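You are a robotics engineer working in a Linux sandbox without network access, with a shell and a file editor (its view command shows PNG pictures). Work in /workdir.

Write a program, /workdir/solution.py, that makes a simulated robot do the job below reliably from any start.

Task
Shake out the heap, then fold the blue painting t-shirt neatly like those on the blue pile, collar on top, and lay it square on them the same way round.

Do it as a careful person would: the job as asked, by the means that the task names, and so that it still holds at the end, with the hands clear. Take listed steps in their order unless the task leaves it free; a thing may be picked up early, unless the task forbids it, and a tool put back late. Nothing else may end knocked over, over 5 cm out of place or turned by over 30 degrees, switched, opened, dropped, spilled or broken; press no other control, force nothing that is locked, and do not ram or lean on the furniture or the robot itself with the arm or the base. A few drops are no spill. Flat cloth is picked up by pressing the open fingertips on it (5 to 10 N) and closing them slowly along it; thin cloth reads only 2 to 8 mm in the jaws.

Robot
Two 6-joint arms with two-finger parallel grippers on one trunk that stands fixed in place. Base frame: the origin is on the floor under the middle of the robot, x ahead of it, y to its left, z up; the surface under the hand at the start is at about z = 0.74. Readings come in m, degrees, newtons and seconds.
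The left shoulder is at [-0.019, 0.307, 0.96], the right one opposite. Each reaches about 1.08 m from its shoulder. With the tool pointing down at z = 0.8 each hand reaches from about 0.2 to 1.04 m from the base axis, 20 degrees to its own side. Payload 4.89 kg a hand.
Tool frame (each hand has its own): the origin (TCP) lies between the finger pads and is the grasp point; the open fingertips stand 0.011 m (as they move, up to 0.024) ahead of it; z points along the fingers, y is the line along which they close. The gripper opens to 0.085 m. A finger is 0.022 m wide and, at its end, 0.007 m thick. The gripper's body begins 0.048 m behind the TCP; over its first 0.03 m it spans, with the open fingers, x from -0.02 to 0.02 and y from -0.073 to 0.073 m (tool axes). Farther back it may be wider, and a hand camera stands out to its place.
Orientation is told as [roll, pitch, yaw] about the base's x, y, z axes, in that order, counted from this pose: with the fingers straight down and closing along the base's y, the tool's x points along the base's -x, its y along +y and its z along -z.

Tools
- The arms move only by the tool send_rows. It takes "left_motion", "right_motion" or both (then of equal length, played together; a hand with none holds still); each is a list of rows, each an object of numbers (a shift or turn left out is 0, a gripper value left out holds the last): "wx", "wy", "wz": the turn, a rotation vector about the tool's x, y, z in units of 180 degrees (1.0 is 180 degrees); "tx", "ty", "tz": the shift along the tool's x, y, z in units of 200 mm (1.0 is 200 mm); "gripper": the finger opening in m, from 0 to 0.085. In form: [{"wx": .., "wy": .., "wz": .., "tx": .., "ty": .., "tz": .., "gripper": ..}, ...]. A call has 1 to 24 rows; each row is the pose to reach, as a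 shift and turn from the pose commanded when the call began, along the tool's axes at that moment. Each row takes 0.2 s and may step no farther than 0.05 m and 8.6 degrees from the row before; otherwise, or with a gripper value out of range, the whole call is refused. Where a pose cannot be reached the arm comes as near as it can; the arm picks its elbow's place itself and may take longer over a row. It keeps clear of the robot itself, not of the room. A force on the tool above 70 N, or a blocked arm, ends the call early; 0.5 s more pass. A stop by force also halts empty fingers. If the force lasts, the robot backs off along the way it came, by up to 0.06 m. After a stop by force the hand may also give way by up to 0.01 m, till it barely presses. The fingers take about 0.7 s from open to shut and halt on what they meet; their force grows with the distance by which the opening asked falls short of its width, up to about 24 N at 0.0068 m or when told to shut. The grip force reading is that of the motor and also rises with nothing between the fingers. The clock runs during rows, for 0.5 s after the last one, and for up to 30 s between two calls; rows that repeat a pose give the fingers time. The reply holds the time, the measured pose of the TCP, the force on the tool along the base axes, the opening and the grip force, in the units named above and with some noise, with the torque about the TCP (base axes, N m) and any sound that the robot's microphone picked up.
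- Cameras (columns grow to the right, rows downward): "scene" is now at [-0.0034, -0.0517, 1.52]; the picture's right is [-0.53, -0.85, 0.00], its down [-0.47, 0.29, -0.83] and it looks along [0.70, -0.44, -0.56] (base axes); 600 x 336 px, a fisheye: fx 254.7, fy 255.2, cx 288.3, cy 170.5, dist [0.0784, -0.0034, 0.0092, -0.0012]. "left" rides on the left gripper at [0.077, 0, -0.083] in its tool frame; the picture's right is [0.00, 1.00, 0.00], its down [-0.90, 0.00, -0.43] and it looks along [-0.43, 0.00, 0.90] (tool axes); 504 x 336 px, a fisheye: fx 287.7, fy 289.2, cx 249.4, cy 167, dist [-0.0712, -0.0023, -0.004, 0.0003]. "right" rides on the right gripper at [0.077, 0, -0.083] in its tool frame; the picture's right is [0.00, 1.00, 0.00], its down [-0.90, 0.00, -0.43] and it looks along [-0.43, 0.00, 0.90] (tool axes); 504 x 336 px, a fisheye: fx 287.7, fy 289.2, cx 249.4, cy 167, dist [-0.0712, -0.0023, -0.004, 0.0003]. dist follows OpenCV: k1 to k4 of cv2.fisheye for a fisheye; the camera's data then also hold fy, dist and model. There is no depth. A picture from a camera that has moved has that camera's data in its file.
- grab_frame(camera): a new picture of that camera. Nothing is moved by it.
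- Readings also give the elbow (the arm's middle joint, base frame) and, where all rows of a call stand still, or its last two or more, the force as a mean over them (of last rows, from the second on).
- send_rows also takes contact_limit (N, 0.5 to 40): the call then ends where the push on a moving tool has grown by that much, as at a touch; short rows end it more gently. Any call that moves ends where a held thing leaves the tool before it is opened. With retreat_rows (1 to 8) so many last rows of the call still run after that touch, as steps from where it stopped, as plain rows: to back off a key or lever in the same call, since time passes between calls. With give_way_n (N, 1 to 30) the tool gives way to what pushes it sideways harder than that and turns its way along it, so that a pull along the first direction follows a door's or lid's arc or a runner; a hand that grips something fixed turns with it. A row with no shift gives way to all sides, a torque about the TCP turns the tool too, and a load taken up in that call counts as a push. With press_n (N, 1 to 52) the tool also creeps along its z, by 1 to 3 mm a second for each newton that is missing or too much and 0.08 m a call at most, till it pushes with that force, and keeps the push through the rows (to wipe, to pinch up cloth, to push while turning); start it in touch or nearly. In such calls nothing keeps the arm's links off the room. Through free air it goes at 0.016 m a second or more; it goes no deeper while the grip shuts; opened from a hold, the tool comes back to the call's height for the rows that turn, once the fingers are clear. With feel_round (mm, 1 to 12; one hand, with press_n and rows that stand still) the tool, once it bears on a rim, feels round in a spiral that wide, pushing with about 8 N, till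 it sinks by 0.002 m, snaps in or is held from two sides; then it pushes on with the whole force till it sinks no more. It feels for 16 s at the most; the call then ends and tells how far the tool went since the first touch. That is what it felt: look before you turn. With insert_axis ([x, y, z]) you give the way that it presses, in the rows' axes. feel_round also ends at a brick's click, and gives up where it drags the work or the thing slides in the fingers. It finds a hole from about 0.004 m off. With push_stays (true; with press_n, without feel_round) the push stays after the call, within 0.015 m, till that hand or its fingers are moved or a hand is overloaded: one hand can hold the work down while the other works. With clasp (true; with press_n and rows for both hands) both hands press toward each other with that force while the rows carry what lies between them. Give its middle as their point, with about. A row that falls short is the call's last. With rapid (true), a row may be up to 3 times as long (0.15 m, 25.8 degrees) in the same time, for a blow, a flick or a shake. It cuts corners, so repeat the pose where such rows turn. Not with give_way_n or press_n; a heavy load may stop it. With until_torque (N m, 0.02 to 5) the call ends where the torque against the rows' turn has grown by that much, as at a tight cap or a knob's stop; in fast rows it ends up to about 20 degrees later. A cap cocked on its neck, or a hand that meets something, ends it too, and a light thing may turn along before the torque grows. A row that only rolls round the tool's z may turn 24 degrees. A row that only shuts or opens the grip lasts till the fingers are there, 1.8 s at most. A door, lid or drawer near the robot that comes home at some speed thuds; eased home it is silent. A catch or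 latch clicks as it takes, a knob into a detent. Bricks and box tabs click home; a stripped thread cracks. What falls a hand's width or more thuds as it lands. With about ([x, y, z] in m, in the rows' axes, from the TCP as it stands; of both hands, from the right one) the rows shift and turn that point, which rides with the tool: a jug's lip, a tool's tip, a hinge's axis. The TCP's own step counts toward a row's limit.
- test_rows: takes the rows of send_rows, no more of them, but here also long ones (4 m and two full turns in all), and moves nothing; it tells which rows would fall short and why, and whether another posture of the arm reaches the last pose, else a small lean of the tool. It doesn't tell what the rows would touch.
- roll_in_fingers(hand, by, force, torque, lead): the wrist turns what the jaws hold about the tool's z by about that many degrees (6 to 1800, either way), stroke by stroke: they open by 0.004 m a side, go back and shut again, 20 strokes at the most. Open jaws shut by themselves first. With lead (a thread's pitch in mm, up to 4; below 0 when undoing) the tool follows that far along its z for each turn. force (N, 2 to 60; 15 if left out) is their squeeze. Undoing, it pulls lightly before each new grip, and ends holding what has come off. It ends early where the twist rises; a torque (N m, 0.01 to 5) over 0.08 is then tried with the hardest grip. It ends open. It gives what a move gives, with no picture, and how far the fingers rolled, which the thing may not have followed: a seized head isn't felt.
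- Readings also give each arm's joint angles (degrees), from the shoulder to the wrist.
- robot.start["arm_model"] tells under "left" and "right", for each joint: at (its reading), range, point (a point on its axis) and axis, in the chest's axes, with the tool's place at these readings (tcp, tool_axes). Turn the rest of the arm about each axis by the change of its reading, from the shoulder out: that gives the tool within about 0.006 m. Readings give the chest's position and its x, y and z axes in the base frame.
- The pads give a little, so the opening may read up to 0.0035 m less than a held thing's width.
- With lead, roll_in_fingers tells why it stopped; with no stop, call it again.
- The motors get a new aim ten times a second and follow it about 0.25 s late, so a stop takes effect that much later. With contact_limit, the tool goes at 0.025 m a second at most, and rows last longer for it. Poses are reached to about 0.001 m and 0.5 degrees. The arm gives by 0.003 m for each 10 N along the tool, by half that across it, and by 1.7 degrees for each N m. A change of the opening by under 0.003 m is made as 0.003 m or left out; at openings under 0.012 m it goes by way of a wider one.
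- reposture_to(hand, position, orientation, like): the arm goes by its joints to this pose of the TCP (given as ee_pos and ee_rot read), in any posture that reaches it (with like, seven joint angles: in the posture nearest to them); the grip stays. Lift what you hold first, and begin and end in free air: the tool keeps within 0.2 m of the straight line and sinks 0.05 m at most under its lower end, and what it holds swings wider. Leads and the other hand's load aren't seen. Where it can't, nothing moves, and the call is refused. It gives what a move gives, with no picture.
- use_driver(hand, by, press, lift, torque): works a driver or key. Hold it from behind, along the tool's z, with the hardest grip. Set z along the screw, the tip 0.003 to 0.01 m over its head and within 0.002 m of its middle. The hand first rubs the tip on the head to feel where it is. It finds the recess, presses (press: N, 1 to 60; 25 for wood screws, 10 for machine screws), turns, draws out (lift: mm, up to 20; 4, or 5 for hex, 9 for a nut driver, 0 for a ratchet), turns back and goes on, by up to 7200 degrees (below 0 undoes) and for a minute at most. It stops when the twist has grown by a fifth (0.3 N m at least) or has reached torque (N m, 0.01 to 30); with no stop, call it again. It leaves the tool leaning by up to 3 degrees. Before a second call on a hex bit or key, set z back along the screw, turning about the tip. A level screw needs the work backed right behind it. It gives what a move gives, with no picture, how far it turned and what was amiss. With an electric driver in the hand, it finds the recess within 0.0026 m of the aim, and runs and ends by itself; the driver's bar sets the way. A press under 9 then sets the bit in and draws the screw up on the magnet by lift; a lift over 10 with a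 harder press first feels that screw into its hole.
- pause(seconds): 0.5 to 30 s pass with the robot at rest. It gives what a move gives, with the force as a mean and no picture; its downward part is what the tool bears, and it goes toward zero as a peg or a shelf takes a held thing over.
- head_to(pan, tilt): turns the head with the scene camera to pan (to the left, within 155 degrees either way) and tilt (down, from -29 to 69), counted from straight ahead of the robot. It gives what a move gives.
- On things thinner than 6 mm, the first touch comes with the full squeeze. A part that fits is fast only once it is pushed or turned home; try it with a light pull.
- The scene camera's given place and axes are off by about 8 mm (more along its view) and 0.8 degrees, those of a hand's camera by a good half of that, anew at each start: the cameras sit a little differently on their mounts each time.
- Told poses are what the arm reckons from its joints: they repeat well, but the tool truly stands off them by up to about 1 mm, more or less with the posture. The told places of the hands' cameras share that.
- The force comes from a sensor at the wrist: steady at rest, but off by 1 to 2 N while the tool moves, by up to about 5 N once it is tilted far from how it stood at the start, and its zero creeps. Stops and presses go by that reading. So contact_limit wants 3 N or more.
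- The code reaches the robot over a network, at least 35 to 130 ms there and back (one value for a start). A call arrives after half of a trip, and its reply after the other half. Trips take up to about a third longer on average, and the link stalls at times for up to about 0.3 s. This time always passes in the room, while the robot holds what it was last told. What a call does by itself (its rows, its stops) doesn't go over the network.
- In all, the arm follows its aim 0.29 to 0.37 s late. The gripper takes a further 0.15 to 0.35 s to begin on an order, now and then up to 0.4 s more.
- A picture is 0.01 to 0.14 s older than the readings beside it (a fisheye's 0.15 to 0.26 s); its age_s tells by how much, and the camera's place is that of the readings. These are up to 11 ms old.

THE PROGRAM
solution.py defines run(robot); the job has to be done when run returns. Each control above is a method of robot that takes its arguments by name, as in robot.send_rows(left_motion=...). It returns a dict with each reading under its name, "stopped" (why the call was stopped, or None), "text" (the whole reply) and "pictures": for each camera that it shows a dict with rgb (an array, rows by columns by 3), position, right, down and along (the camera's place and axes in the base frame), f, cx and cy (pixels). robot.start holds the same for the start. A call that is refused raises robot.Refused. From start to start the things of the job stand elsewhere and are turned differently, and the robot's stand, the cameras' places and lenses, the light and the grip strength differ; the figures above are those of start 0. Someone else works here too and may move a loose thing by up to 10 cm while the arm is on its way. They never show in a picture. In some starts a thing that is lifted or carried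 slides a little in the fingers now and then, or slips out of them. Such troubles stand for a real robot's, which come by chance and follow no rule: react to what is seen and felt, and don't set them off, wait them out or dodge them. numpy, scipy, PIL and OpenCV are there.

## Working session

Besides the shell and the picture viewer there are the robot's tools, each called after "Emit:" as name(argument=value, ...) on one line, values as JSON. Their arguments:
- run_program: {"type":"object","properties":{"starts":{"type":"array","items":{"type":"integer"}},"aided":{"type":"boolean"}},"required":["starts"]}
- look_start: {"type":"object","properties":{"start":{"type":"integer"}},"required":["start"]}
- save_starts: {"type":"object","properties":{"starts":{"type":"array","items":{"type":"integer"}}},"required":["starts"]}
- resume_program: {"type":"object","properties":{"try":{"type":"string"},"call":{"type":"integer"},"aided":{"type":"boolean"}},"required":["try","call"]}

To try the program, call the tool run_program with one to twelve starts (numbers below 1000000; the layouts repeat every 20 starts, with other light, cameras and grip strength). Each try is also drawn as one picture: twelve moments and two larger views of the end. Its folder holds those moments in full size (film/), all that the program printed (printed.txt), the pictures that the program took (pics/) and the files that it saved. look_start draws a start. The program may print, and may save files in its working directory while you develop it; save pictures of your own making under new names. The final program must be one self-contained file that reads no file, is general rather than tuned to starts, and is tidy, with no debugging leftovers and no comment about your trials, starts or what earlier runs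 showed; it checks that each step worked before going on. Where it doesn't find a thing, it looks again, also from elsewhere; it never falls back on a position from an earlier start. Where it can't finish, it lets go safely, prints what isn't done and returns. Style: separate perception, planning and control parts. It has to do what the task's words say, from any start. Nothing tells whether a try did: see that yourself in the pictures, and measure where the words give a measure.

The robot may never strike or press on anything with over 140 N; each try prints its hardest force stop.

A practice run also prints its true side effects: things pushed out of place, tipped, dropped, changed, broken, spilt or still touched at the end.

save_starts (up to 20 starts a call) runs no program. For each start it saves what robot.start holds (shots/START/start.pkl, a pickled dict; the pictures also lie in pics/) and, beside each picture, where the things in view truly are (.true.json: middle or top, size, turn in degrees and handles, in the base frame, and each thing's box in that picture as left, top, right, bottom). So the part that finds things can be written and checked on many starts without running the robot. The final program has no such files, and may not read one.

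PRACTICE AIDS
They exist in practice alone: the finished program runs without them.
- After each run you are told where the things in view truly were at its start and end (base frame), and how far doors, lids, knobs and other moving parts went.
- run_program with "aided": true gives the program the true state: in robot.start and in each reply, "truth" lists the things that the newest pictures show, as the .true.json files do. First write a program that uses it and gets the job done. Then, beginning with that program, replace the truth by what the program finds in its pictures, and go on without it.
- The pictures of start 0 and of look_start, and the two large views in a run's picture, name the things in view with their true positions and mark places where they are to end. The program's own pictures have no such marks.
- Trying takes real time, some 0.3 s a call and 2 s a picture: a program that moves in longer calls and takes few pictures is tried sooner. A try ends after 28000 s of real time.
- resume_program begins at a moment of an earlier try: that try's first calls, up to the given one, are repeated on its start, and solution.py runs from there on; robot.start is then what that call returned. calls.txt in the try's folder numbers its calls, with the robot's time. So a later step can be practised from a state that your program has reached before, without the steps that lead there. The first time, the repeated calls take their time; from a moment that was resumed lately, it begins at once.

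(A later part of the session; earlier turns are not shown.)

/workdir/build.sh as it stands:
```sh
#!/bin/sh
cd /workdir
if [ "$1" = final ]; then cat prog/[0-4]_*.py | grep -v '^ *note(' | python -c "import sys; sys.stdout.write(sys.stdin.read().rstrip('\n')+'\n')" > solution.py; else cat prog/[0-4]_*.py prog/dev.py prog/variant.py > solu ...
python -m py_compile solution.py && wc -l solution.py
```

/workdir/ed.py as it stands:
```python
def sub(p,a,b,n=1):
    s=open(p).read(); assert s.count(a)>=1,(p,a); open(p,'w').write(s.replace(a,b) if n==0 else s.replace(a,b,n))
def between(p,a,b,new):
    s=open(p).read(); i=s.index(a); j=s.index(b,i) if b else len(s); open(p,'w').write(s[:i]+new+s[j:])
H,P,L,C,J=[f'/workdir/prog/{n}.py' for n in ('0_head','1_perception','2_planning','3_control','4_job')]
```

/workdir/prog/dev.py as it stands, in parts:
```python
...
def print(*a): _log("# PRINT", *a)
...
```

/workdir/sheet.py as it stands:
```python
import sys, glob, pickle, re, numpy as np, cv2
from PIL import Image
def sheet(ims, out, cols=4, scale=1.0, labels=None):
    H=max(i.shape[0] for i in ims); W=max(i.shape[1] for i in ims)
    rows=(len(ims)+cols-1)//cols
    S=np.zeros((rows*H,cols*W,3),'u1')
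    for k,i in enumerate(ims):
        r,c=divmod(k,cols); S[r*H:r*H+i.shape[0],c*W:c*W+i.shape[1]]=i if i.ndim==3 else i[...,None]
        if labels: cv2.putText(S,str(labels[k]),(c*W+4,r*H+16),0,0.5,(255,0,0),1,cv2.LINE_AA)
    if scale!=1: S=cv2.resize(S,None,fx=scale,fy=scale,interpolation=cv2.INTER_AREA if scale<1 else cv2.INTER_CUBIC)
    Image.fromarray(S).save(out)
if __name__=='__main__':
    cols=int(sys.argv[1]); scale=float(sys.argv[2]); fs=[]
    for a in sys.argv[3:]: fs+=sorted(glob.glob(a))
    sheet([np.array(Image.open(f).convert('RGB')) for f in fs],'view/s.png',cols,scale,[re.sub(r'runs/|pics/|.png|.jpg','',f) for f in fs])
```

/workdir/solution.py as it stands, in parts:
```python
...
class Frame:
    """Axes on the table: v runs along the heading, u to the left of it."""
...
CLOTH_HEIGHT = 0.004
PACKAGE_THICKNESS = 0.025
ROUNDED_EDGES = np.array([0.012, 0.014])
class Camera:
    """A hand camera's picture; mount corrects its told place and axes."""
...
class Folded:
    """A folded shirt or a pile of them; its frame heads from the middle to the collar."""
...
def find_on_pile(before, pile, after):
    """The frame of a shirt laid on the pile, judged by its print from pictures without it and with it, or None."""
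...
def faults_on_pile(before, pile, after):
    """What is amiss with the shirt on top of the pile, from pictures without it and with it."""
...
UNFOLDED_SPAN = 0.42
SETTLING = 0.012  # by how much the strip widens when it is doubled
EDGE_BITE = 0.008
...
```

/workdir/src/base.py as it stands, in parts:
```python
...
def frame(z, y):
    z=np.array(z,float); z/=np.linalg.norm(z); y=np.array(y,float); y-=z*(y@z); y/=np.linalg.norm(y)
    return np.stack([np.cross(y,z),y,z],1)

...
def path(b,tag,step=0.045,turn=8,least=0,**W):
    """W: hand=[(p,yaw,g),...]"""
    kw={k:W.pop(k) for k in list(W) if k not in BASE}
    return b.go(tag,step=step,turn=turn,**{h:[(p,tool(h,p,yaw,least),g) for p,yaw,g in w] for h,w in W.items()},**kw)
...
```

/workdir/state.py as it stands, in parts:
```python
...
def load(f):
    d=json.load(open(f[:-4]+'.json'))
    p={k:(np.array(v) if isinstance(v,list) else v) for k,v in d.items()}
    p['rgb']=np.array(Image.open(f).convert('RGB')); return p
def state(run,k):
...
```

Emit:
run_program(starts=[600,602,604,605,608,609,611,613,614,616,617,618])

```text
start 600: the program ran to its end; ended at 308 s after 153 calls; force stops 0; side effects: none; picture: runs/028_start600/film.png
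truly, at the start (base frame, m): blue painting t-shirt middle [0.592, -0.39, 0.772], its own corners (two of the hem, then the upper outer ends) [[0.671, -0.384, 0.741], [0.599, -0.393, 0.741], [0.543, -0.291, 0.741], [0.647, -0.466, 0.741]], the middle of its top edge [0.508, -0.366, 0.745], 20% lying open; folded blue t-shirt middle [0.705, -0.018, 0.771], turned -97.0 degrees; folded blue t-shirt middle [0.715, -0.022, 0.75], turned -99.0 degrees
truly, at the end (base frame, m): blue painting t-shirt middle [0.696, -0.013, 0.793], its own corners (two of the hem, then the upper outer ends) [[0.784, -0.006, 0.794], [0.777, -0.057, 0.791], [0.675, -0.023, 0.786], [0.716, -0.031, 0.803]], the middle of its top edge [0.808, -0.028, 0.783], 28% lying open; folded blue t-shirt middle [0.705, -0.018, 0.771], turned -97.0 degrees; folded blue t-shirt middle [0.715, -0.022, 0.75], turned -99.0 degrees
truly, parts that move: door lever turns from 0 (shut) to 40 (open) degrees: -0 at the start, -0 to -0 on the way, -0 at the end; light switch rocker turns from -7 (shut) to 7 (open) degrees: 7 at the start, 7 to 7 on the way, 7 at the end

start 602: the program ran to its end; ended at 279 s after 136 calls; force stops 0; side effects: none; picture: runs/028_start602/film.png
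truly, at the start (base frame, m): blue painting t-shirt middle [0.592, -0.39, 0.772], its own corners (two of the hem, then the upper outer ends) [[0.671, -0.384, 0.741], [0.599, -0.393, 0.741], [0.543, -0.291, 0.741], [0.647, -0.466, 0.741]], the middle of its top edge [0.508, -0.366, 0.745], 20% lying open
truly, at the end (base frame, m): blue painting t-shirt middle [0.774, -0.061, 0.793], its own corners (two of the hem, then the upper outer ends) [[0.851, -0.027, 0.792], [0.864, -0.082, 0.793], [0.77, -0.066, 0.789], [0.832, -0.086, 0.804]], the middle of its top edge [0.884, -0.04, 0.784], 29% lying open; folded blue t-shirt middle [0.788, -0.062, 0.771], turned -79.0 degrees; folded blue t-shirt middle [0.799, -0.05, 0.75], turned -82.0 degrees
truly, parts that move: light switch rocker turns from -7 (shut) to 7 (open) degrees: 7 at the start, 7 to 7 on the way, 7 at the end; door lever turns from 0 (shut) to 40 (open) degrees: -0 at the start, -0 to -0 on the way, -0 at the end

start 604: the program ran to its end; ended at 261 s after 133 calls; force stops 0; side effects: none; picture: runs/028_start604/film.png
truly, at the start (base frame, m): blue painting t-shirt middle [0.598, -0.369, 0.772], its own corners (two of the hem, then the upper outer ends) [[0.519, -0.376, 0.741], [0.591, -0.367, 0.741], [0.647, -0.468, 0.741], [0.543, -0.294, 0.741]], the middle of its top edge [0.682, -0.394, 0.745], 20% lying open; folded blue t-shirt middle [0.663, -0.058, 0.771], turned -105.0 degrees; folded blue t-shirt middle [0.672, -0.058, 0.75], turned -108.0 degrees
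truly, at the end (base frame, m): blue painting t-shirt middle [0.654, -0.05, 0.793], its own corners (two of the hem, then the upper outer ends) [[0.722, -0.077, 0.792], [0.732, -0.103, 0.787], [0.649, -0.044, 0.789], [0.664, -0.058, 0.799]], the middle of its top edge [0.758, -0.084, 0.784], 28% lying open; folded blue t-shirt middle [0.663, -0.058, 0.771], turned -105.0 degrees; folded blue t-shirt middle [0.672, -0.057, 0.75], turned -108.0 degrees

start 605: the program ran to its end; ended at 269 s after 135 calls; force stops 0; side effects: none; picture: runs/028_start605/film.png
truly, at the start (base frame, m): blue painting t-shirt middle [0.592, -0.39, 0.772], its own corners (two of the hem, then the upper outer ends) [[0.671, -0.384, 0.741], [0.599, -0.393, 0.741], [0.543, -0.291, 0.741], [0.647, -0.466, 0.741]], the middle of its top edge [0.508, -0.366, 0.745], 20% lying open; folded blue t-shirt middle [0.75, -0.061, 0.771], turned -84.0 degrees
truly, at the end (base frame, m): blue painting t-shirt middle [0.734, -0.059, 0.793], its own corners (two of the hem, then the upper outer ends) [[0.817, -0.032, 0.794], [0.826, -0.072, 0.792], [0.742, -0.038, 0.792], [0.771, -0.096, 0.795]], the middle of its top edge [0.847, -0.051, 0.785], 29% lying open; folded blue t-shirt middle [0.75, -0.061, 0.771], turned -84.0 degrees; folded blue t-shirt middle [0.762, -0.053, 0.75], turned -87.0 degrees
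truly, parts that move: door lever turns from 0 (shut) to 40 (open) degrees: -0 at the start, -0 to -0 on the way, -0 at the end

start 608: the program ran to its end; ended at 303 s after 155 calls; force stops 0; side effects: none; picture: runs/028_start608/film.png
truly, at the start (base frame, m): blue painting t-shirt middle [0.592, -0.39, 0.772], its own corners (two of the hem, then the upper outer ends) [[0.671, -0.384, 0.741], [0.599, -0.393, 0.741], [0.543, -0.291, 0.741], [0.647, -0.466, 0.741]], the middle of its top edge [0.508, -0.366, 0.745], 20% lying open
truly, at the end (base frame, m): blue painting t-shirt middle [0.759, -0.041, 0.794], its own corners (two of the hem, then the upper outer ends) [[0.824, 0.026, 0.799], [0.849, -0.038, 0.797], [0.762, -0.063, 0.788], [0.747, 0.027, 0.801]], the middle of its top edge [0.859, 0.001, 0.783], 29% lying open; folded blue t-shirt middle [0.773, -0.039, 0.771], turned -70.0 degrees; folded blue t-shirt middle [0.782, -0.03, 0.75], turned -72.0 degrees
truly, parts that move: light switch rocker turns from -7 (shut) to 7 (open) degrees: 7 at the start, 7 to 7 on the way, 7 at the end; door lever turns from 0 (shut) to 40 (open) degrees: -0 at the start, -0 to -0 on the way, -0 at the end

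start 609: the program ran to its end; ended at 307 s after 148 calls; force stops 0; side effects: none; picture: runs/028_start609/film.png
truly, at the start (base frame, m): blue painting t-shirt middle [0.598, -0.369, 0.772], its own corners (two of the hem, then the upper outer ends) [[0.519, -0.376, 0.741], [0.591, -0.367, 0.741], [0.647, -0.468, 0.741], [0.543, -0.294, 0.741]], the middle of its top edge [0.682, -0.394, 0.745], 20% lying open; folded blue t-shirt middle [0.659, -0.066, 0.771], turned -79.0 degrees; folded blue t-shirt middle [0.669, -0.054, 0.75], turned -82.0 degrees
truly, at the end (base frame, m): blue painting t-shirt middle [0.645, -0.062, 0.793], its own corners (two of the hem, then the upper outer ends) [[0.728, -0.039, 0.785], [0.712, -0.068, 0.787], [0.65, -0.059, 0.791], [0.691, -0.098, 0.804]], the middle of its top edge [0.759, -0.045, 0.783], 28% lying open; folded blue t-shirt middle [0.659, -0.066, 0.771], turned -79.0 degrees; folded blue t-shirt middle [0.669, -0.054, 0.75], turned -82.0 degrees

start 611: the program ran to its end; ended at 262 s after 134 calls; force stops 0; side effects: none; picture: runs/028_start611/film.png
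truly, at the start (base frame, m): blue painting t-shirt middle [0.598, -0.369, 0.772], its own corners (two of the hem, then the upper outer ends) [[0.519, -0.376, 0.741], [0.591, -0.367, 0.741], [0.647, -0.468, 0.741], [0.543, -0.294, 0.741]], the middle of its top edge [0.682, -0.394, 0.745], 20% lying open; folded blue t-shirt middle [0.662, -0.036, 0.771], turned -95.0 degrees; folded blue t-shirt middle [0.672, -0.038, 0.75], turned -98.0 degrees
truly, at the end (base frame, m): blue painting t-shirt middle [0.652, -0.033, 0.793], its own corners (two of the hem, then the upper outer ends) [[0.704, -0.019, 0.792], [0.708, -0.055, 0.785], [0.678, -0.016, 0.787], [0.671, -0.047, 0.794]], the middle of its top edge [0.772, -0.043, 0.783], 30% lying open; folded blue t-shirt middle [0.662, -0.036, 0.771], turned -95.0 degrees; folded blue t-shirt middle [0.672, -0.038, 0.75], turned -98.0 degrees

start 613: the program ran to its end; ended at 302 s after 143 calls; force stops 0; side effects: none; picture: runs/028_start613/film.png
truly, at the start (base frame, m): blue painting t-shirt middle [0.598, -0.369, 0.772], its own corners (two of the hem, then the upper outer ends) [[0.519, -0.376, 0.741], [0.591, -0.367, 0.741], [0.647, -0.468, 0.741], [0.543, -0.294, 0.741]], the middle of its top edge [0.682, -0.394, 0.745], 20% lying open; folded blue t-shirt middle [0.655, -0.052, 0.771], turned -97.0 degrees; folded blue t-shirt middle [0.664, -0.056, 0.75], turned -100.0 degrees
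truly, at the end (base frame, m): blue painting t-shirt middle [0.644, -0.039, 0.793], its own corners (two of the hem, then the upper outer ends) [[0.718, -0.046, 0.786], [0.713, -0.074, 0.79], [0.652, -0.033, 0.786], [0.672, -0.075, 0.8]], the middle of its top edge [0.759, -0.061, 0.783], 29% lying open; folded blue t-shirt middle [0.655, -0.052, 0.771], turned -97.0 degrees; folded blue t-shirt middle [0.664, -0.056, 0.75], turned -100.0 degrees

start 614: the program ran to its end; ended at 293 s after 155 calls; force stops 0; side effects: none; picture: runs/028_start614/film.png
truly, at the start (base frame, m): blue painting t-shirt middle [0.592, -0.39, 0.772], its own corners (two of the hem, then the upper outer ends) [[0.671, -0.384, 0.741], [0.599, -0.393, 0.741], [0.543, -0.291, 0.741], [0.647, -0.466, 0.741]], the middle of its top edge [0.508, -0.366, 0.745], 20% lying open; folded blue t-shirt middle [0.672, -0.077, 0.771], turned -88.0 degrees; folded blue t-shirt middle [0.683, -0.073, 0.75], turned -91.0 degrees
truly, at the end (base frame, m): blue painting t-shirt middle [0.663, -0.07, 0.794], its own corners (two of the hem, then the upper outer ends) [[0.74, -0.05, 0.797], [0.748, -0.077, 0.794], [0.658, -0.049, 0.79], [0.679, -0.096, 0.801]], the middle of its top edge [0.771, -0.077, 0.783], 27% lying open; folded blue t-shirt middle [0.673, -0.077, 0.771], turned -88.0 degrees; folded blue t-shirt middle [0.683, -0.073, 0.75], turned -91.0 degrees

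start 616: the program ran to its end; ended at 276 s after 134 calls; force stops 0; side effects: none; picture: runs/028_start616/film.png
truly, at the start (base frame, m): blue painting t-shirt middle [0.598, -0.369, 0.772], its own corners (two of the hem, then the upper outer ends) [[0.519, -0.376, 0.741], [0.591, -0.367, 0.741], [0.647, -0.468, 0.741], [0.543, -0.294, 0.741]], the middle of its top edge [0.682, -0.394, 0.745], 20% lying open; folded blue t-shirt middle [0.781, -0.004, 0.771], turned -91.0 degrees; folded blue t-shirt middle [0.791, -0.001, 0.75], turned -93.0 degrees
truly, at the end (base frame, m): blue painting t-shirt middle [0.768, -0.007, 0.793], its own corners (two of the hem, then the upper outer ends) [[0.855, 0.0, 0.788], [0.841, -0.01, 0.785], [0.797, 0.031, 0.794], [0.788, -0.032, 0.796]], the middle of its top edge [0.88, -0.008, 0.786], 27% lying open; folded blue t-shirt middle [0.781, -0.004, 0.771], turned -91.0 degrees; folded blue t-shirt middle [0.791, -0.001, 0.75], turned -93.0 degrees; light switch rocker middle [1.084, -0.05, 1.193], turned to 7.0 degrees (shut -7.0, open 7.0)
truly, parts that move: light switch rocker turns from -7 (shut) to 7 (open) degrees: 7 at the start, 7 to 7 on the way, 7 at the end; door lever turns from 0 (shut) to 40 (open) degrees: -0 at the start, -0 to -0 on the way, -0 at the end

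start 617: the program ran to its end; ended at 266 s after 133 calls; force stops 0; side effects: none; picture: runs/028_start617/film.png
truly, at the start (base frame, m): blue painting t-shirt middle [0.592, -0.39, 0.772], its own corners (two of the hem, then the upper outer ends) [[0.671, -0.384, 0.741], [0.599, -0.393, 0.741], [0.543, -0.291, 0.741], [0.647, -0.466, 0.741]], the middle of its top edge [0.508, -0.366, 0.745], 20% lying open; folded blue t-shirt middle [0.679, -0.044, 0.771], turned -111.0 degrees; folded blue t-shirt middle [0.688, -0.04, 0.75], turned -114.0 degrees
truly, at the end (base frame, m): blue painting t-shirt middle [0.672, -0.043, 0.793], its own corners (two of the hem, then the upper outer ends) [[0.765, -0.045, 0.793], [0.743, -0.097, 0.795], [0.703, -0.049, 0.787], [0.694, -0.076, 0.795]], the middle of its top edge [0.776, -0.077, 0.783], 29% lying open; folded blue t-shirt middle [0.679, -0.044, 0.771], turned -111.0 degrees; folded blue t-shirt middle [0.688, -0.04, 0.75], turned -114.0 degrees
truly, parts that move: light switch rocker turns from -7 (shut) to 7 (open) degrees: 7 at the start, 7 to 7 on the way, 7 at the end; door lever turns from 0 (shut) to 40 (open) degrees: -0 at the start, -0 to -0 on the way, -0 at the end

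start 618: the program ran to its end; ended at 269 s after 134 calls; force stops 0; side effects: none; picture: runs/028_start618/film.png
truly, at the start (base frame, m): blue painting t-shirt middle [0.598, -0.369, 0.772], its own corners (two of the hem, then the upper outer ends) [[0.519, -0.376, 0.741], [0.591, -0.367, 0.741], [0.647, -0.468, 0.741], [0.543, -0.294, 0.741]], the middle of its top edge [0.682, -0.394, 0.745], 20% lying open; folded blue t-shirt middle [0.695, -0.127, 0.771], turned -79.0 degrees; folded blue t-shirt middle [0.706, -0.115, 0.75], turned -81.0 degrees
truly, at the end (base frame, m): blue painting t-shirt middle [0.684, -0.126, 0.793], its own corners (two of the hem, then the upper outer ends) [[0.76, -0.103, 0.788], [0.75, -0.124, 0.791], [0.687, -0.116, 0.788], [0.719, -0.117, 0.797]], the middle of its top edge [0.8, -0.103, 0.783], 29% lying open; folded blue t-shirt middle [0.695, -0.127, 0.771], turned -79.0 degrees; folded blue t-shirt middle [0.706, -0.115, 0.75], turned -81.0 degrees
```

```bash
cd /workdir; for d in runs/028_start*; do echo "$d: $(cat $d/printed.txt | tr '\n' ';')"; done; python fin.py 028; cat > obl.py <<'EOF'
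import glob,sys
from sheet import sheet
from PIL import Image
import numpy as np, cv2
from scipy import ndimage
ims=[];L=[]
for d in sorted(glob.glob(f'runs/{sys.argv[1]}_start*')):
    im=np.array(Image.open(sorted(glob.glob(d+'/film/*'))[-1]).convert('RGB')).astype(int)
    b=(im[...,2]-im[...,0]>15)&(im[...,2]-im[...,1]>8)&(im[...,1]<150)
    lab,n=ndimage.label(ndimage.binary_opening(b,iterations=2))
    if n==0: continue
    a=np.bincount(lab.ravel())[1:].argmax()+1
    r,c=[int(x) for x in ndimage.center_of_mass(lab==a)]
    P=np.pad(im,((60,60),(60,60),(0,0)))[r+60-45:r+60+45,c+60-50:c+60+50].astype('u1')
    ims.append(cv2.resize(P,None,fx=3.4,fy=3.4,interpolation=cv2.INTER_CUBIC));L.append(d[-3:])
sheet(ims,'view/s2.png',4,1,L)
EOF
python obl.py 028
```

```text
runs/028_start600: 
runs/028_start602: 
runs/028_start604: 
runs/028_start605: 
runs/028_start608: 
runs/028_start609: 
runs/028_start611: 
runs/028_start613: 
runs/028_start614: 
runs/028_start616: 
runs/028_start617: 
runs/028_start618: 
600 pile 0.186 x 0.228 package 0.184 x 0.222 edges vs pile L +0.004 R -0.001 far -0.002 near -0.003 sticks out 0.005 print off +0.012 +0.007 turn +0 fill 0.97
602 pile 0.186 x 0.228 package 0.186 x 0.224 edges vs pile L +0.008 R -0.000 far -0.005 near -0.001 sticks out 0.006 print off +0.008 +0.003 turn +0 fill 0.95
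604 pile 0.186 x 0.228 package 0.192 x 0.212 edges vs pile L +0.007 R +0.001 far -0.010 near -0.006 sticks out 0.002 print off +0.006 -0.004 turn -2 fill 0.91
605 pile 0.186 x 0.228 package 0.188 x 0.222 edges vs pile L +0.006 R -0.000 far -0.009 near +0.003 sticks out 0.004 print off +0.006 +0.000 turn +2 fill 0.95
608 pile 0.186 x 0.230 package 0.198 x 0.214 edges vs pile L +0.013 R +0.007 far -0.009 near -0.002 sticks out 0.005 print off +0.005 +0.002 turn +2 fill 0.97
609 pile 0.186 x 0.228 package 0.190 x 0.220 edges vs pile L +0.007 R -0.001 far -0.005 near -0.003 sticks out 0.003 print off +0.008 -0.002 turn -4 fill 0.90
611 pile 0.186 x 0.230 package 0.206 x 0.222 edges vs pile L +0.012 R +0.008 far -0.002 near -0.006 sticks out 0.002 print off +0.003 +0.003 turn +2 fill 0.90
613 pile 0.186 x 0.228 package 0.194 x 0.222 edges vs pile L +0.014 R -0.001 far -0.002 near -0.004 sticks out 0.004 print off +0.012 +0.003 turn -2 fill 0.94
614 pile 0.186 x 0.232 package 0.178 x 0.220 edges vs pile L +0.002 R -0.009 far -0.007 near -0.003 sticks out 0.002 print off +0.004 +0.007 turn +2 fill 0.94
616 pile 0.186 x 0.228 package 0.184 x 0.218 edges vs pile L -0.002 R +0.003 far -0.004 near -0.005 sticks out 0.003 print off -0.006 -0.001 turn +4 fill 0.89
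617 pile 0.186 x 0.228 package 0.192 x 0.218 edges vs pile L +0.008 R +0.006 far -0.004 near -0.006 sticks out 0.007 print off +0.003 +0.008 turn +4 fill 0.95
618 pile 0.186 x 0.228 package 0.198 x 0.220 edges vs pile L +0.010 R +0.003 far -0.002 near -0.008 sticks out 0.002 print off +0.002 +0.000 turn +0 fill 0.88
```

View /workdir/view/s.png

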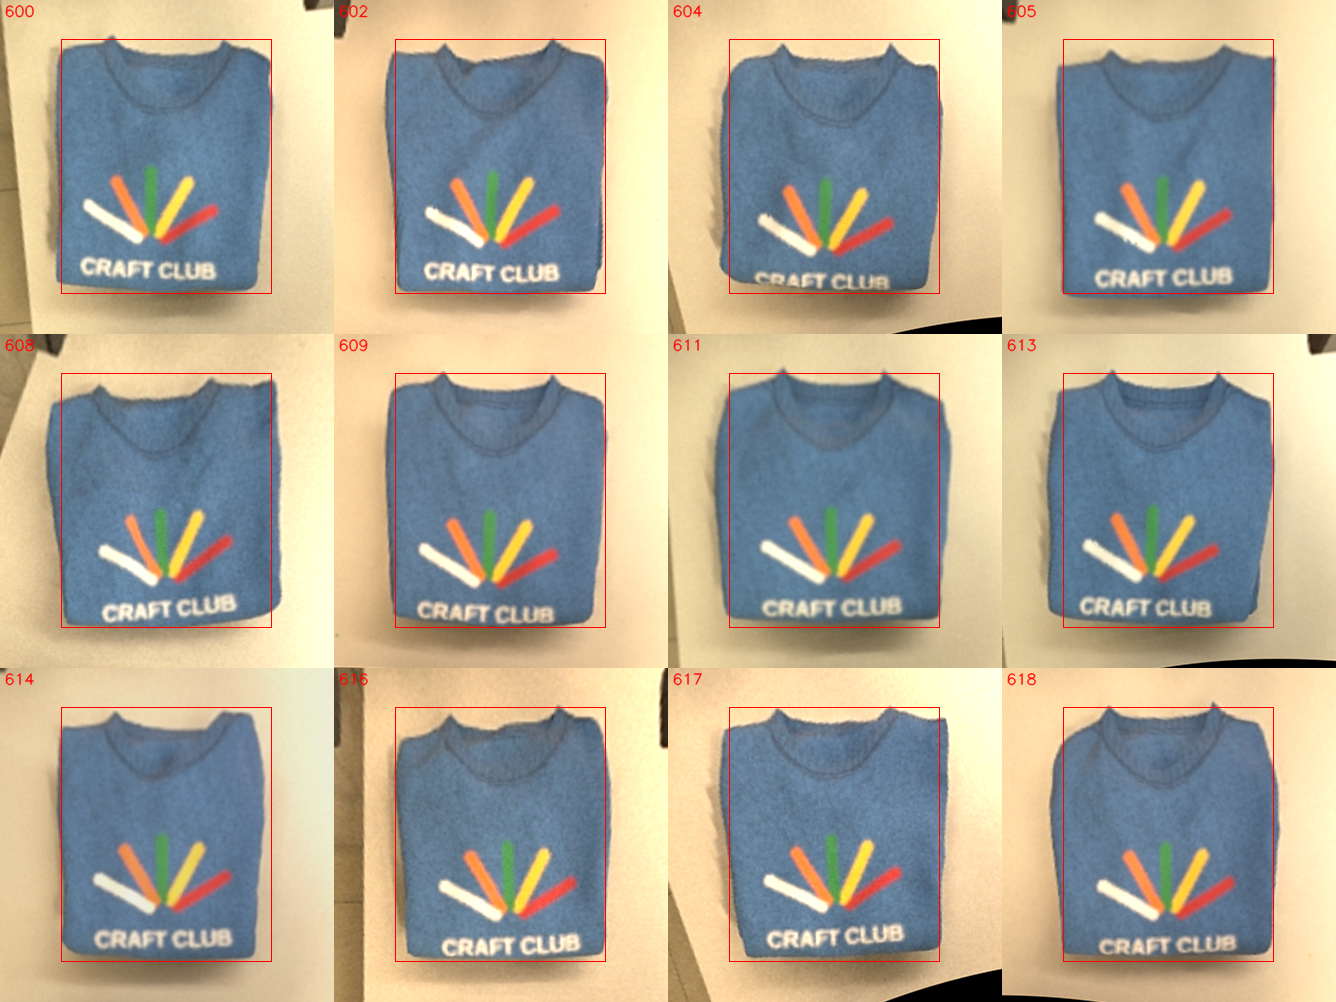

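View /workdir/view/s2.png

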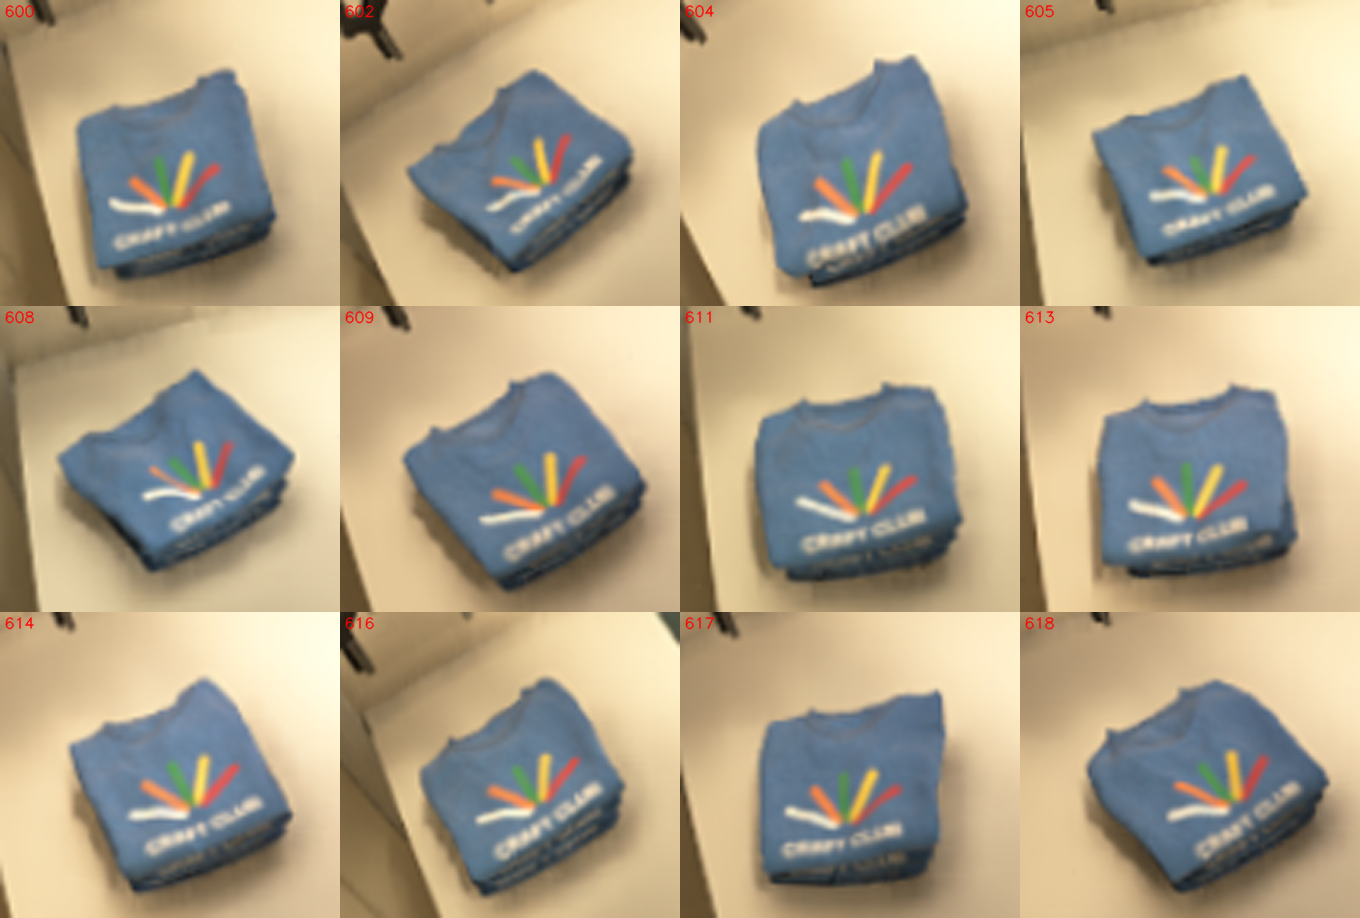

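```bash
cd /workdir && cp solution.py old/solution_028.py && cp -r prog old/prog_028 && python - <<'EOF'
from ed import *
sub(J,'SETTLING = 0.012  # by how much the strip widens when it is doubled','SETTLING = 0.017  # by how much the strip widens when it is doubled and patted flat')
sub(P,'PACKAGE_THICKNESS = 0.025','PACKAGE_THICKNESS = 0.022')
EOF
./build.sh final; diff old/solution_028.py solution.py; python - <<'EOF'
import sys,glob; sys.path.insert(0,'/workdir')
from state import load, state
import solution as N
for d in sorted(glob.glob('runs/028_start*')):
    k=d.split('start')[1]; m,p=state('028',k)
    P=[load(f) for f in sorted(glob.glob(d+'/pics/*_right.png'))]
    i=next(i for i in range(7,len(P)) if abs(P[i]['position'][2]-1.087)<0.01)
    p=N.Folded(N.Frame(p.frame.origin,p.frame.heading),p.width,p.length,p.height,p.fill)
    print(k,N.faults_on_pile(N.Camera(P[i],m),p,N.Camera(P[-1],m)),N.find_on_pile(N.Camera(P[i],m),p,N.Camera(P[-2],m)) is not None)
EOF
```

```text
1405 solution.py
80c80
< PACKAGE_THICKNESS = 0.025
---
> PACKAGE_THICKNESS = 0.022
1129c1129
< SETTLING = 0.012  # by how much the strip widens when it is doubled
---
> SETTLING = 0.017  # by how much the strip widens when it is doubled and patted flat
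600 [] True
602 [] True
604 [] True
605 [] True
608 [] True
609 [] True
611 [] True
613 [] True
614 [] True
616 [] True
617 [] True
618 [] True
```

Emit:
run_program(starts=[701,703,706,707,708,710,711,712,715,718,719,736])

```text
start 701: the program ran to its end; ended at 303 s after 141 calls; force stops 0; side effects: none; picture: runs/029_start701/film.png
truly, at the start (base frame, m): blue painting t-shirt middle [0.592, -0.39, 0.772], its own corners (two of the hem, then the upper outer ends) [[0.671, -0.384, 0.741], [0.599, -0.393, 0.741], [0.543, -0.291, 0.741], [0.647, -0.466, 0.741]], the middle of its top edge [0.508, -0.366, 0.745], 20% lying open; folded blue t-shirt middle [0.811, -0.124, 0.771], turned -88.0 degrees
truly, at the end (base frame, m): blue painting t-shirt middle [0.798, -0.122, 0.793], its own corners (two of the hem, then the upper outer ends) [[0.888, -0.093, 0.792], [0.888, -0.123, 0.792], [0.808, -0.121, 0.789], [0.825, -0.154, 0.795]], the middle of its top edge [0.905, -0.117, 0.785], 27% lying open; folded blue t-shirt middle [0.811, -0.124, 0.771], turned -88.0 degrees; folded blue t-shirt middle [0.821, -0.119, 0.75], turned -90.0 degrees; light switch rocker middle [1.084, -0.05, 1.193], turned to 7.0 degrees (shut -7.0, open 7.0)
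truly, parts that move: light switch rocker turns from -7 (shut) to 7 (open) degrees: 7 at the start, 7 to 7 on the way, 7 at the end; door lever turns from 0 (shut) to 40 (open) degrees: -0 at the start, -0 to -0 on the way, -0 at the end

start 703: the program ran to its end; ended at 266 s after 131 calls; force stops 0; side effects: none; picture: runs/029_start703/film.png
truly, at the start (base frame, m): blue painting t-shirt middle [0.592, -0.39, 0.772], its own corners (two of the hem, then the upper outer ends) [[0.671, -0.384, 0.741], [0.599, -0.393, 0.741], [0.543, -0.291, 0.741], [0.647, -0.466, 0.741]], the middle of its top edge [0.508, -0.366, 0.745], 20% lying open; folded blue t-shirt middle [0.728, -0.118, 0.771], turned -80.0 degrees
truly, at the end (base frame, m): blue painting t-shirt middle [0.718, -0.121, 0.793], its own corners (two of the hem, then the upper outer ends) [[0.791, -0.07, 0.799], [0.806, -0.119, 0.793], [0.732, -0.088, 0.795], [0.739, -0.156, 0.801]], the middle of its top edge [0.826, -0.104, 0.783], 27% lying open; folded blue t-shirt middle [0.728, -0.118, 0.771], turned -80.0 degrees; folded blue t-shirt middle [0.739, -0.106, 0.75], turned -83.0 degrees; light switch rocker middle [1.084, -0.05, 1.193], turned to 7.0 degrees (shut -7.0, open 7.0)
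truly, parts that move: light switch rocker turns from -7 (shut) to 7 (open) degrees: 7 at the start, 7 to 7 on the way, 7 at the end

start 706: the program ran to its end; ended at 308 s after 154 calls; force stops 0; side effects: none; picture: runs/029_start706/film.png
truly, at the start (base frame, m): blue painting t-shirt middle [0.592, -0.39, 0.772], its own corners (two of the hem, then the upper outer ends) [[0.671, -0.384, 0.741], [0.599, -0.393, 0.741], [0.543, -0.291, 0.741], [0.647, -0.466, 0.741]], the middle of its top edge [0.508, -0.366, 0.745], 20% lying open
truly, at the end (base frame, m): blue painting t-shirt middle [0.785, -0.124, 0.793], its own corners (two of the hem, then the upper outer ends) [[0.874, -0.11, 0.792], [0.872, -0.148, 0.791], [0.782, -0.111, 0.793], [0.798, -0.125, 0.798]], the middle of its top edge [0.893, -0.114, 0.783], 29% lying open; folded blue t-shirt middle [0.794, -0.119, 0.771], turned -87.0 degrees; folded blue t-shirt middle [0.806, -0.114, 0.75], turned -89.0 degrees; light switch rocker middle [1.084, -0.05, 1.193], turned to 7.0 degrees (shut -7.0, open 7.0)
truly, parts that move: light switch rocker turns from -7 (shut) to 7 (open) degrees: 7 at the start, 7 to 7 on the way, 7 at the end; door lever turns from 0 (shut) to 40 (open) degrees: -0 at the start, -0 to -0 on the way, -0 at the end

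start 707: the program ran to its end; ended at 294 s after 153 calls; force stops 0; side effects: none; picture: runs/029_start707/film.png
truly, at the start (base frame, m): blue painting t-shirt middle [0.592, -0.39, 0.772], its own corners (two of the hem, then the upper outer ends) [[0.671, -0.384, 0.741], [0.599, -0.393, 0.741], [0.543, -0.291, 0.741], [0.647, -0.466, 0.741]], the middle of its top edge [0.508, -0.366, 0.745], 20% lying open
truly, at the end (base frame, m): blue painting t-shirt middle [0.69, -0.058, 0.794], its own corners (two of the hem, then the upper outer ends) [[0.776, -0.031, 0.792], [0.778, -0.087, 0.799], [0.703, -0.034, 0.792], [0.699, -0.049, 0.801]], the middle of its top edge [0.799, -0.055, 0.783], 27% lying open; folded blue t-shirt middle [0.706, -0.058, 0.771], turned -87.0 degrees; folded blue t-shirt middle [0.716, -0.053, 0.75], turned -90.0 degrees
truly, parts that move: door lever turns from 0 (shut) to 40 (open) degrees: -0 at the start, -0 to -0 on the way, -0 at the end; light switch rocker turns from -7 (shut) to 7 (open) degrees: 7 at the start, 7 to 7 on the way, 7 at the end

start 708: the program ran to its end; ended at 281 s after 148 calls; force stops 0; side effects: none; picture: runs/029_start708/film.png
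truly, at the start (base frame, m): blue painting t-shirt middle [0.592, -0.39, 0.772], its own corners (two of the hem, then the upper outer ends) [[0.671, -0.384, 0.741], [0.599, -0.393, 0.741], [0.543, -0.291, 0.741], [0.647, -0.466, 0.741]], the middle of its top edge [0.508, -0.366, 0.745], 20% lying open; folded blue t-shirt middle [0.773, -0.039, 0.771], turned -70.0 degrees; folded blue t-shirt middle [0.782, -0.03, 0.75], turned -72.0 degrees
truly, at the end (base frame, m): blue painting t-shirt middle [0.761, -0.045, 0.793], its own corners (two of the hem, then the upper outer ends) [[0.835, 0.012, 0.794], [0.839, -0.025, 0.791], [0.77, -0.016, 0.791], [0.789, -0.035, 0.798]], the middle of its top edge [0.861, 0.002, 0.783], 28% lying open; folded blue t-shirt middle [0.773, -0.039, 0.771], turned -70.0 degrees; folded blue t-shirt middle [0.782, -0.03, 0.75], turned -72.0 degrees
truly, parts that move: light switch rocker turns from -7 (shut) to 7 (open) degrees: 7 at the start, 7 to 7 on the way, 7 at the end; door lever turns from 0 (shut) to 40 (open) degrees: -0 at the start, -0 to -0 on the way, -0 at the end

start 710: the program ran to its end; ended at 276 s after 133 calls; force stops 0; side effects: none; picture: runs/029_start710/film.png
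truly, at the start (base frame, m): blue painting t-shirt middle [0.592, -0.39, 0.772], its own corners (two of the hem, then the upper outer ends) [[0.671, -0.384, 0.741], [0.599, -0.393, 0.741], [0.543, -0.291, 0.741], [0.647, -0.466, 0.741]], the middle of its top edge [0.508, -0.366, 0.745], 20% lying open; folded blue t-shirt middle [0.681, -0.061, 0.771], turned -109.0 degrees; folded blue t-shirt middle [0.691, -0.059, 0.75], turned -111.0 degrees
truly, at the end (base frame, m): blue painting t-shirt middle [0.67, -0.055, 0.793], its own corners (two of the hem, then the upper outer ends) [[0.755, -0.063, 0.791], [0.742, -0.095, 0.792], [0.686, -0.046, 0.791], [0.695, -0.094, 0.795]], the middle of its top edge [0.774, -0.095, 0.783], 29% lying open; folded blue t-shirt middle [0.681, -0.061, 0.771], turned -109.0 degrees; folded blue t-shirt middle [0.691, -0.059, 0.75], turned -111.0 degrees
truly, parts that move: light switch rocker turns from -7 (shut) to 7 (open) degrees: 7 at the start, 7 to 7 on the way, 7 at the end

start 711: the program ran to its end; ended at 270 s after 134 calls; force stops 0; side effects: none; picture: runs/029_start711/film.png
truly, at the start (base frame, m): blue painting t-shirt middle [0.598, -0.369, 0.772], its own corners (two of the hem, then the upper outer ends) [[0.519, -0.376, 0.741], [0.591, -0.367, 0.741], [0.647, -0.468, 0.741], [0.543, -0.294, 0.741]], the middle of its top edge [0.682, -0.394, 0.745], 20% lying open; folded blue t-shirt middle [0.662, -0.036, 0.771], turned -95.0 degrees; folded blue t-shirt middle [0.672, -0.038, 0.75], turned -98.0 degrees
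truly, at the end (base frame, m): blue painting t-shirt middle [0.65, -0.029, 0.793], its own corners (two of the hem, then the upper outer ends) [[0.721, -0.031, 0.792], [0.726, -0.046, 0.795], [0.652, -0.007, 0.793], [0.682, -0.053, 0.8]], the middle of its top edge [0.769, -0.044, 0.783], 29% lying open; folded blue t-shirt middle [0.662, -0.036, 0.771], turned -95.0 degrees; folded blue t-shirt middle [0.672, -0.038, 0.75], turned -98.0 degrees

start 712: the program ran to its end; ended at 275 s after 135 calls; force stops 0; side effects: none; picture: runs/029_start712/film.png
truly, at the start (base frame, m): blue painting t-shirt middle [0.592, -0.39, 0.772], its own corners (two of the hem, then the upper outer ends) [[0.671, -0.384, 0.741], [0.599, -0.393, 0.741], [0.543, -0.291, 0.741], [0.647, -0.466, 0.741]], the middle of its top edge [0.508, -0.366, 0.745], 20% lying open; folded blue t-shirt middle [0.783, -0.106, 0.771], turned -62.0 degrees; folded blue t-shirt middle [0.79, -0.102, 0.75], turned -64.0 degrees
truly, at the end (base frame, m): blue painting t-shirt middle [0.768, -0.106, 0.793], its own corners (two of the hem, then the upper outer ends) [[0.835, -0.054, 0.795], [0.86, -0.092, 0.797], [0.766, -0.09, 0.787], [0.827, -0.103, 0.795]], the middle of its top edge [0.871, -0.07, 0.785], 29% lying open; folded blue t-shirt middle [0.783, -0.106, 0.771], turned -62.0 degrees; folded blue t-shirt middle [0.79, -0.102, 0.75], turned -64.0 degrees; light switch rocker middle [1.084, -0.05, 1.193], turned to 7.0 degrees (shut -7.0, open 7.0)
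truly, parts that move: light switch rocker turns from -7 (shut) to 7 (open) degrees: 7 at the start, 7 to 7 on the way, 7 at the end; door lever turns from 0 (shut) to 40 (open) degrees: -0 at the start, -0 to -0 on the way, -0 at the end

start 715: the program ran to its end; ended at 283 s after 145 calls; force stops 0; side effects: none; picture: runs/029_start715/film.png
truly, at the start (base frame, m): blue painting t-shirt middle [0.592, -0.39, 0.772], its own corners (two of the hem, then the upper outer ends) [[0.671, -0.384, 0.741], [0.599, -0.393, 0.741], [0.543, -0.291, 0.741], [0.647, -0.466, 0.741]], the middle of its top edge [0.508, -0.366, 0.745], 20% lying open; folded blue t-shirt middle [0.656, -0.06, 0.771], turned -74.0 degrees; folded blue t-shirt middle [0.665, -0.048, 0.75], turned -76.0 degrees
truly, at the end (base frame, m): blue painting t-shirt middle [0.656, -0.067, 0.793], its own corners (two of the hem, then the upper outer ends) [[0.745, -0.029, 0.794], [0.755, -0.069, 0.792], [0.639, -0.042, 0.791], [0.676, -0.071, 0.802]], the middle of its top edge [0.756, -0.027, 0.788], 28% lying open; folded blue t-shirt middle [0.656, -0.06, 0.771], turned -74.0 degrees; folded blue t-shirt middle [0.665, -0.048, 0.75], turned -76.0 degrees

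start 718: the program ran to its end; ended at 297 s after 144 calls; force stops 0; side effects: none; picture: runs/029_start718/film.png
truly, at the start (base frame, m): blue painting t-shirt middle [0.598, -0.37, 0.772], its own corners (two of the hem, then the upper outer ends) [[0.519, -0.376, 0.741], [0.591, -0.367, 0.741], [0.647, -0.469, 0.741], [0.543, -0.294, 0.741]], the middle of its top edge [0.682, -0.394, 0.745], 20% lying open; folded blue t-shirt middle [0.695, -0.127, 0.771], turned -79.0 degrees; folded blue t-shirt middle [0.706, -0.115, 0.75], turned -81.0 degrees
truly, at the end (base frame, m): blue painting t-shirt middle [0.682, -0.129, 0.793], its own corners (two of the hem, then the upper outer ends) [[0.741, -0.105, 0.785], [0.748, -0.128, 0.785], [0.706, -0.104, 0.794], [0.733, -0.15, 0.798]], the middle of its top edge [0.794, -0.099, 0.783], 29% lying open; folded blue t-shirt middle [0.695, -0.127, 0.771], turned -79.0 degrees; folded blue t-shirt middle [0.706, -0.115, 0.75], turned -81.0 degrees

start 719: the program ran to its end; ended at 275 s after 137 calls; force stops 0; side effects: none; picture: runs/029_start719/film.png
truly, at the start (base frame, m): blue painting t-shirt middle [0.598, -0.37, 0.772], its own corners (two of the hem, then the upper outer ends) [[0.519, -0.376, 0.741], [0.591, -0.367, 0.741], [0.647, -0.469, 0.741], [0.543, -0.294, 0.741]], the middle of its top edge [0.682, -0.394, 0.745], 20% lying open; folded blue t-shirt middle [0.769, -0.134, 0.771], turned -76.0 degrees; folded blue t-shirt middle [0.779, -0.121, 0.75], turned -78.0 degrees
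truly, at the end (base frame, m): blue painting t-shirt middle [0.753, -0.133, 0.794], its own corners (two of the hem, then the upper outer ends) [[0.822, -0.108, 0.788], [0.821, -0.138, 0.785], [0.76, -0.15, 0.791], [0.792, -0.129, 0.795]], the middle of its top edge [0.867, -0.111, 0.783], 30% lying open; folded blue t-shirt middle [0.769, -0.134, 0.771], turned -76.0 degrees; folded blue t-shirt middle [0.779, -0.121, 0.75], turned -78.0 degrees; light switch rocker middle [1.084, -0.05, 1.193], turned to 7.0 degrees (shut -7.0, open 7.0)
truly, parts that move: light switch rocker turns from -7 (shut) to 7 (open) degrees: 7 at the start, 7 to 7 on the way, 7 at the end; door lever turns from 0 (shut) to 40 (open) degrees: -0 at the start, -0 to -0 on the way, -0 at the end

start 736: the program ran to its end; ended at 319 s after 165 calls; force stops 0; side effects: none; picture: runs/029_start736/film.png
truly, at the start (base frame, m): blue painting t-shirt middle [0.598, -0.369, 0.772], its own corners (two of the hem, then the upper outer ends) [[0.519, -0.376, 0.741], [0.591, -0.367, 0.741], [0.647, -0.468, 0.741], [0.543, -0.294, 0.741]], the middle of its top edge [0.682, -0.394, 0.745], 20% lying open; folded blue t-shirt middle [0.781, -0.004, 0.771], turned -91.0 degrees; folded blue t-shirt middle [0.791, -0.001, 0.75], turned -93.0 degrees
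truly, at the end (base frame, m): blue painting t-shirt middle [0.768, 0.002, 0.794], its own corners (two of the hem, then the upper outer ends) [[0.845, 0.005, 0.789], [0.848, -0.014, 0.789], [0.78, 0.028, 0.795], [0.793, -0.029, 0.797]], the middle of its top edge [0.871, -0.005, 0.784], 27% lying open; folded blue t-shirt middle [0.781, -0.004, 0.771], turned -91.0 degrees; folded blue t-shirt middle [0.791, -0.001, 0.75], turned -93.0 degrees; light switch rocker middle [1.084, -0.05, 1.193], turned to 7.0 degrees (shut -7.0, open 7.0)
truly, parts that move: light switch rocker turns from -7 (shut) to 7 (open) degrees: 7 at the start, 7 to 7 on the way, 7 at the end; door lever turns from 0 (shut) to 40 (open) degrees: -0 at the start, -0 to -0 on the way, -0 at the end
Trying again: the fingertips meet nothing
```

```bash
cd /workdir; for d in runs/029_start*; do echo "$d: $(cat $d/printed.txt | tr '\n' ';')"; done; sed -i 's/h+0.02)/h+0.016)/g; s/h+0.025/h+0.022/g' fin.py; python fin.py 029; python obl.py 029; awk '{printf "%s:%s%s ", $1,$2,($4=="grab_frame"?"G":"")}' runs/029_start736/calls.txt
```

```text
runs/029_start701: 
runs/029_start703: 
runs/029_start706: 
runs/029_start707: 
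runs/029_start708: 
runs/029_start710: 
runs/029_start711: 
runs/029_start712: 
runs/029_start715: 
runs/029_start718: 
runs/029_start719: 
runs/029_start736: Trying again: the fingertips meet nothing;
701 pile 0.186 x 0.228 package 0.180 x 0.216 edges vs pile L +0.005 R -0.004 far -0.008 near -0.003 sticks out 0.006 print off +0.006 +0.000 turn +4 fill 0.95
703 pile 0.186 x 0.220 package 0.182 x 0.218 edges vs pile L -0.003 R +0.001 far -0.005 near -0.004 sticks out 0.003 print off -0.002 +0.007 turn +2 fill 0.96
706 pile 0.186 x 0.228 package 0.186 x 0.222 edges vs pile L -0.000 R +0.005 far -0.003 near -0.006 sticks out 0.005 print off +0.002 +0.007 turn +2 fill 0.94
707 pile 0.186 x 0.228 package 0.178 x 0.228 edges vs pile L -0.001 R -0.003 far -0.001 near +0.001 sticks out 0.004 print off +0.002 -0.000 turn +2 fill 0.93
708 pile 0.186 x 0.230 package 0.184 x 0.228 edges vs pile L +0.005 R +0.002 far -0.002 near +0.000 sticks out 0.007 print off +0.004 +0.003 turn +4 fill 0.94
710 pile 0.186 x 0.228 package 0.190 x 0.222 edges vs pile L +0.007 R +0.006 far -0.005 near +0.001 sticks out 0.006 print off +0.005 +0.006 turn +0 fill 0.96
711 pile 0.186 x 0.230 package 0.196 x 0.230 edges vs pile L +0.012 R -0.002 far +0.004 near -0.003 sticks out 0.001 print off +0.006 +0.003 turn +2 fill 0.92
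712 pile 0.190 x 0.228 package 0.190 x 0.220 edges vs pile L +0.007 R +0.002 far -0.008 near -0.001 sticks out 0.004 print off +0.003 +0.000 turn -4 fill 0.95
715 pile 0.186 x 0.228 package 0.188 x 0.220 edges vs pile L +0.000 R +0.009 far +0.003 near -0.009 sticks out 0.009 print off -0.002 +0.011 turn +4 fill 0.90
718 pile 0.190 x 0.230 package 0.192 x 0.232 edges vs pile L +0.008 R +0.004 far +0.006 near -0.001 sticks out 0.005 print off +0.002 +0.002 turn +4 fill 0.93
719 pile 0.188 x 0.228 package 0.196 x 0.224 edges vs pile L +0.013 R +0.007 far -0.003 near -0.001 sticks out 0.010 print off +0.004 +0.001 turn +2 fill 0.95
1:1.9 2:2.0G 3:4.3 4:5.5 5:7.4 6:9.3 7:11.3 8:13.2 9:15.2 10:16.9 11:18.1 12:20.1 13:20.2G 14:21.8 15:22.9 16:24.9 17:26.8 18:28.8 19:30.7 20:32.7 21:33.8 22:36.0 23:36.1G 24:37.9 25:38.0G 26:40.0 27:40.0G 28:42.0 29:42.1G 30:44.4 31:44.5G 32:46.6 33:46.7G 34:49.0 35:50.1 36:52.1 37:54.0 38:55.2 39:57.4 40:57.5G 41:59.3 42:59.3G 43:61.3 44:61.4G 45:63.3 46:63.4G 47:65.8 48:65.9G 49:67.9 50:68.0G 51:70.2 52:70.3G 53:73.1 54:74.7 55:80.8 56:84.4 57:86.0 58:87.5 59:89.1 60:90.6 61:92.2 62:93.7 63:95.3 64:96.8 65:98.4 66:99.9 67:101.5 68:103.0 69:104.6 70:107.4 71:111.1 72:112.7 73:113.8 74:116.5 75:116.6G 76:118.0 77:118.0G 78:121.2 79:122.5 80:128.7 81:133.2 82:134.8 83:136.3 84:137.9 85:139.5 86:142.2 87:147.5 88:149.1 89:150.2 90:152.8 91:152.9G 92:157.4 93:159.6 94:165.3 95:166.5 96:169.1 97:169.2G 98:171.1 99:172.4 100:174.4 101:176.3 102:177.9 103:179.0 104:181.0 105:181.1G 106:183.4 107:184.7 108:190.9 109:192.4 110:193.8 111:194.9 112:196.9 113:197.0G 114:199.8 115:201.2 116:207.3 117:210.7 118:213.5 119:214.7 120:217.3 121:217.3G 122:219.9 123:221.3 124:223.6 125:227.6 126:230.0 127:231.1 128:233.8 129:233.9G 130:236.4 131:237.7 132:243.5 133:244.4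 134:245.6 135:248.6 136:248.7G 137:250.9 138:251.0G 139:253.7 140:255.1 141:257.0 142:261.0 143:262.9 144:265.9 145:269.9 146:271.4 147:272.6 148:274.8 149:274.9G 150:277.3 151:278.6 152:282.2 153:288.0 154:289.4 155:290.7 156:291.9 157:294.1 158:294.2G 159:299.9 160:305.5 161:311.0 162:316.6 163:317.5 164:319.3 165:319.3G Traceback (most recent call last):
  File "/workdir/fin.py", line 25, in <module>
    pile,c0=pile_of(P[6])
            ~~~~~~~^^^^^^
  File "/workdir/fin.py", line 23, in pile_of
    c=S.Camera(p,m); pa=min(S.find_patches(c,h),key=lambda q:np.linalg.norm(q.centre-pr.centre))
  File "/workdir/solution.py", line 90, in __init__
    self.position = picture["position"] + axes @ mount[:3]
                                                 ~~~~~^^^^
TypeError: 'NoneType' object is not subscriptable
```

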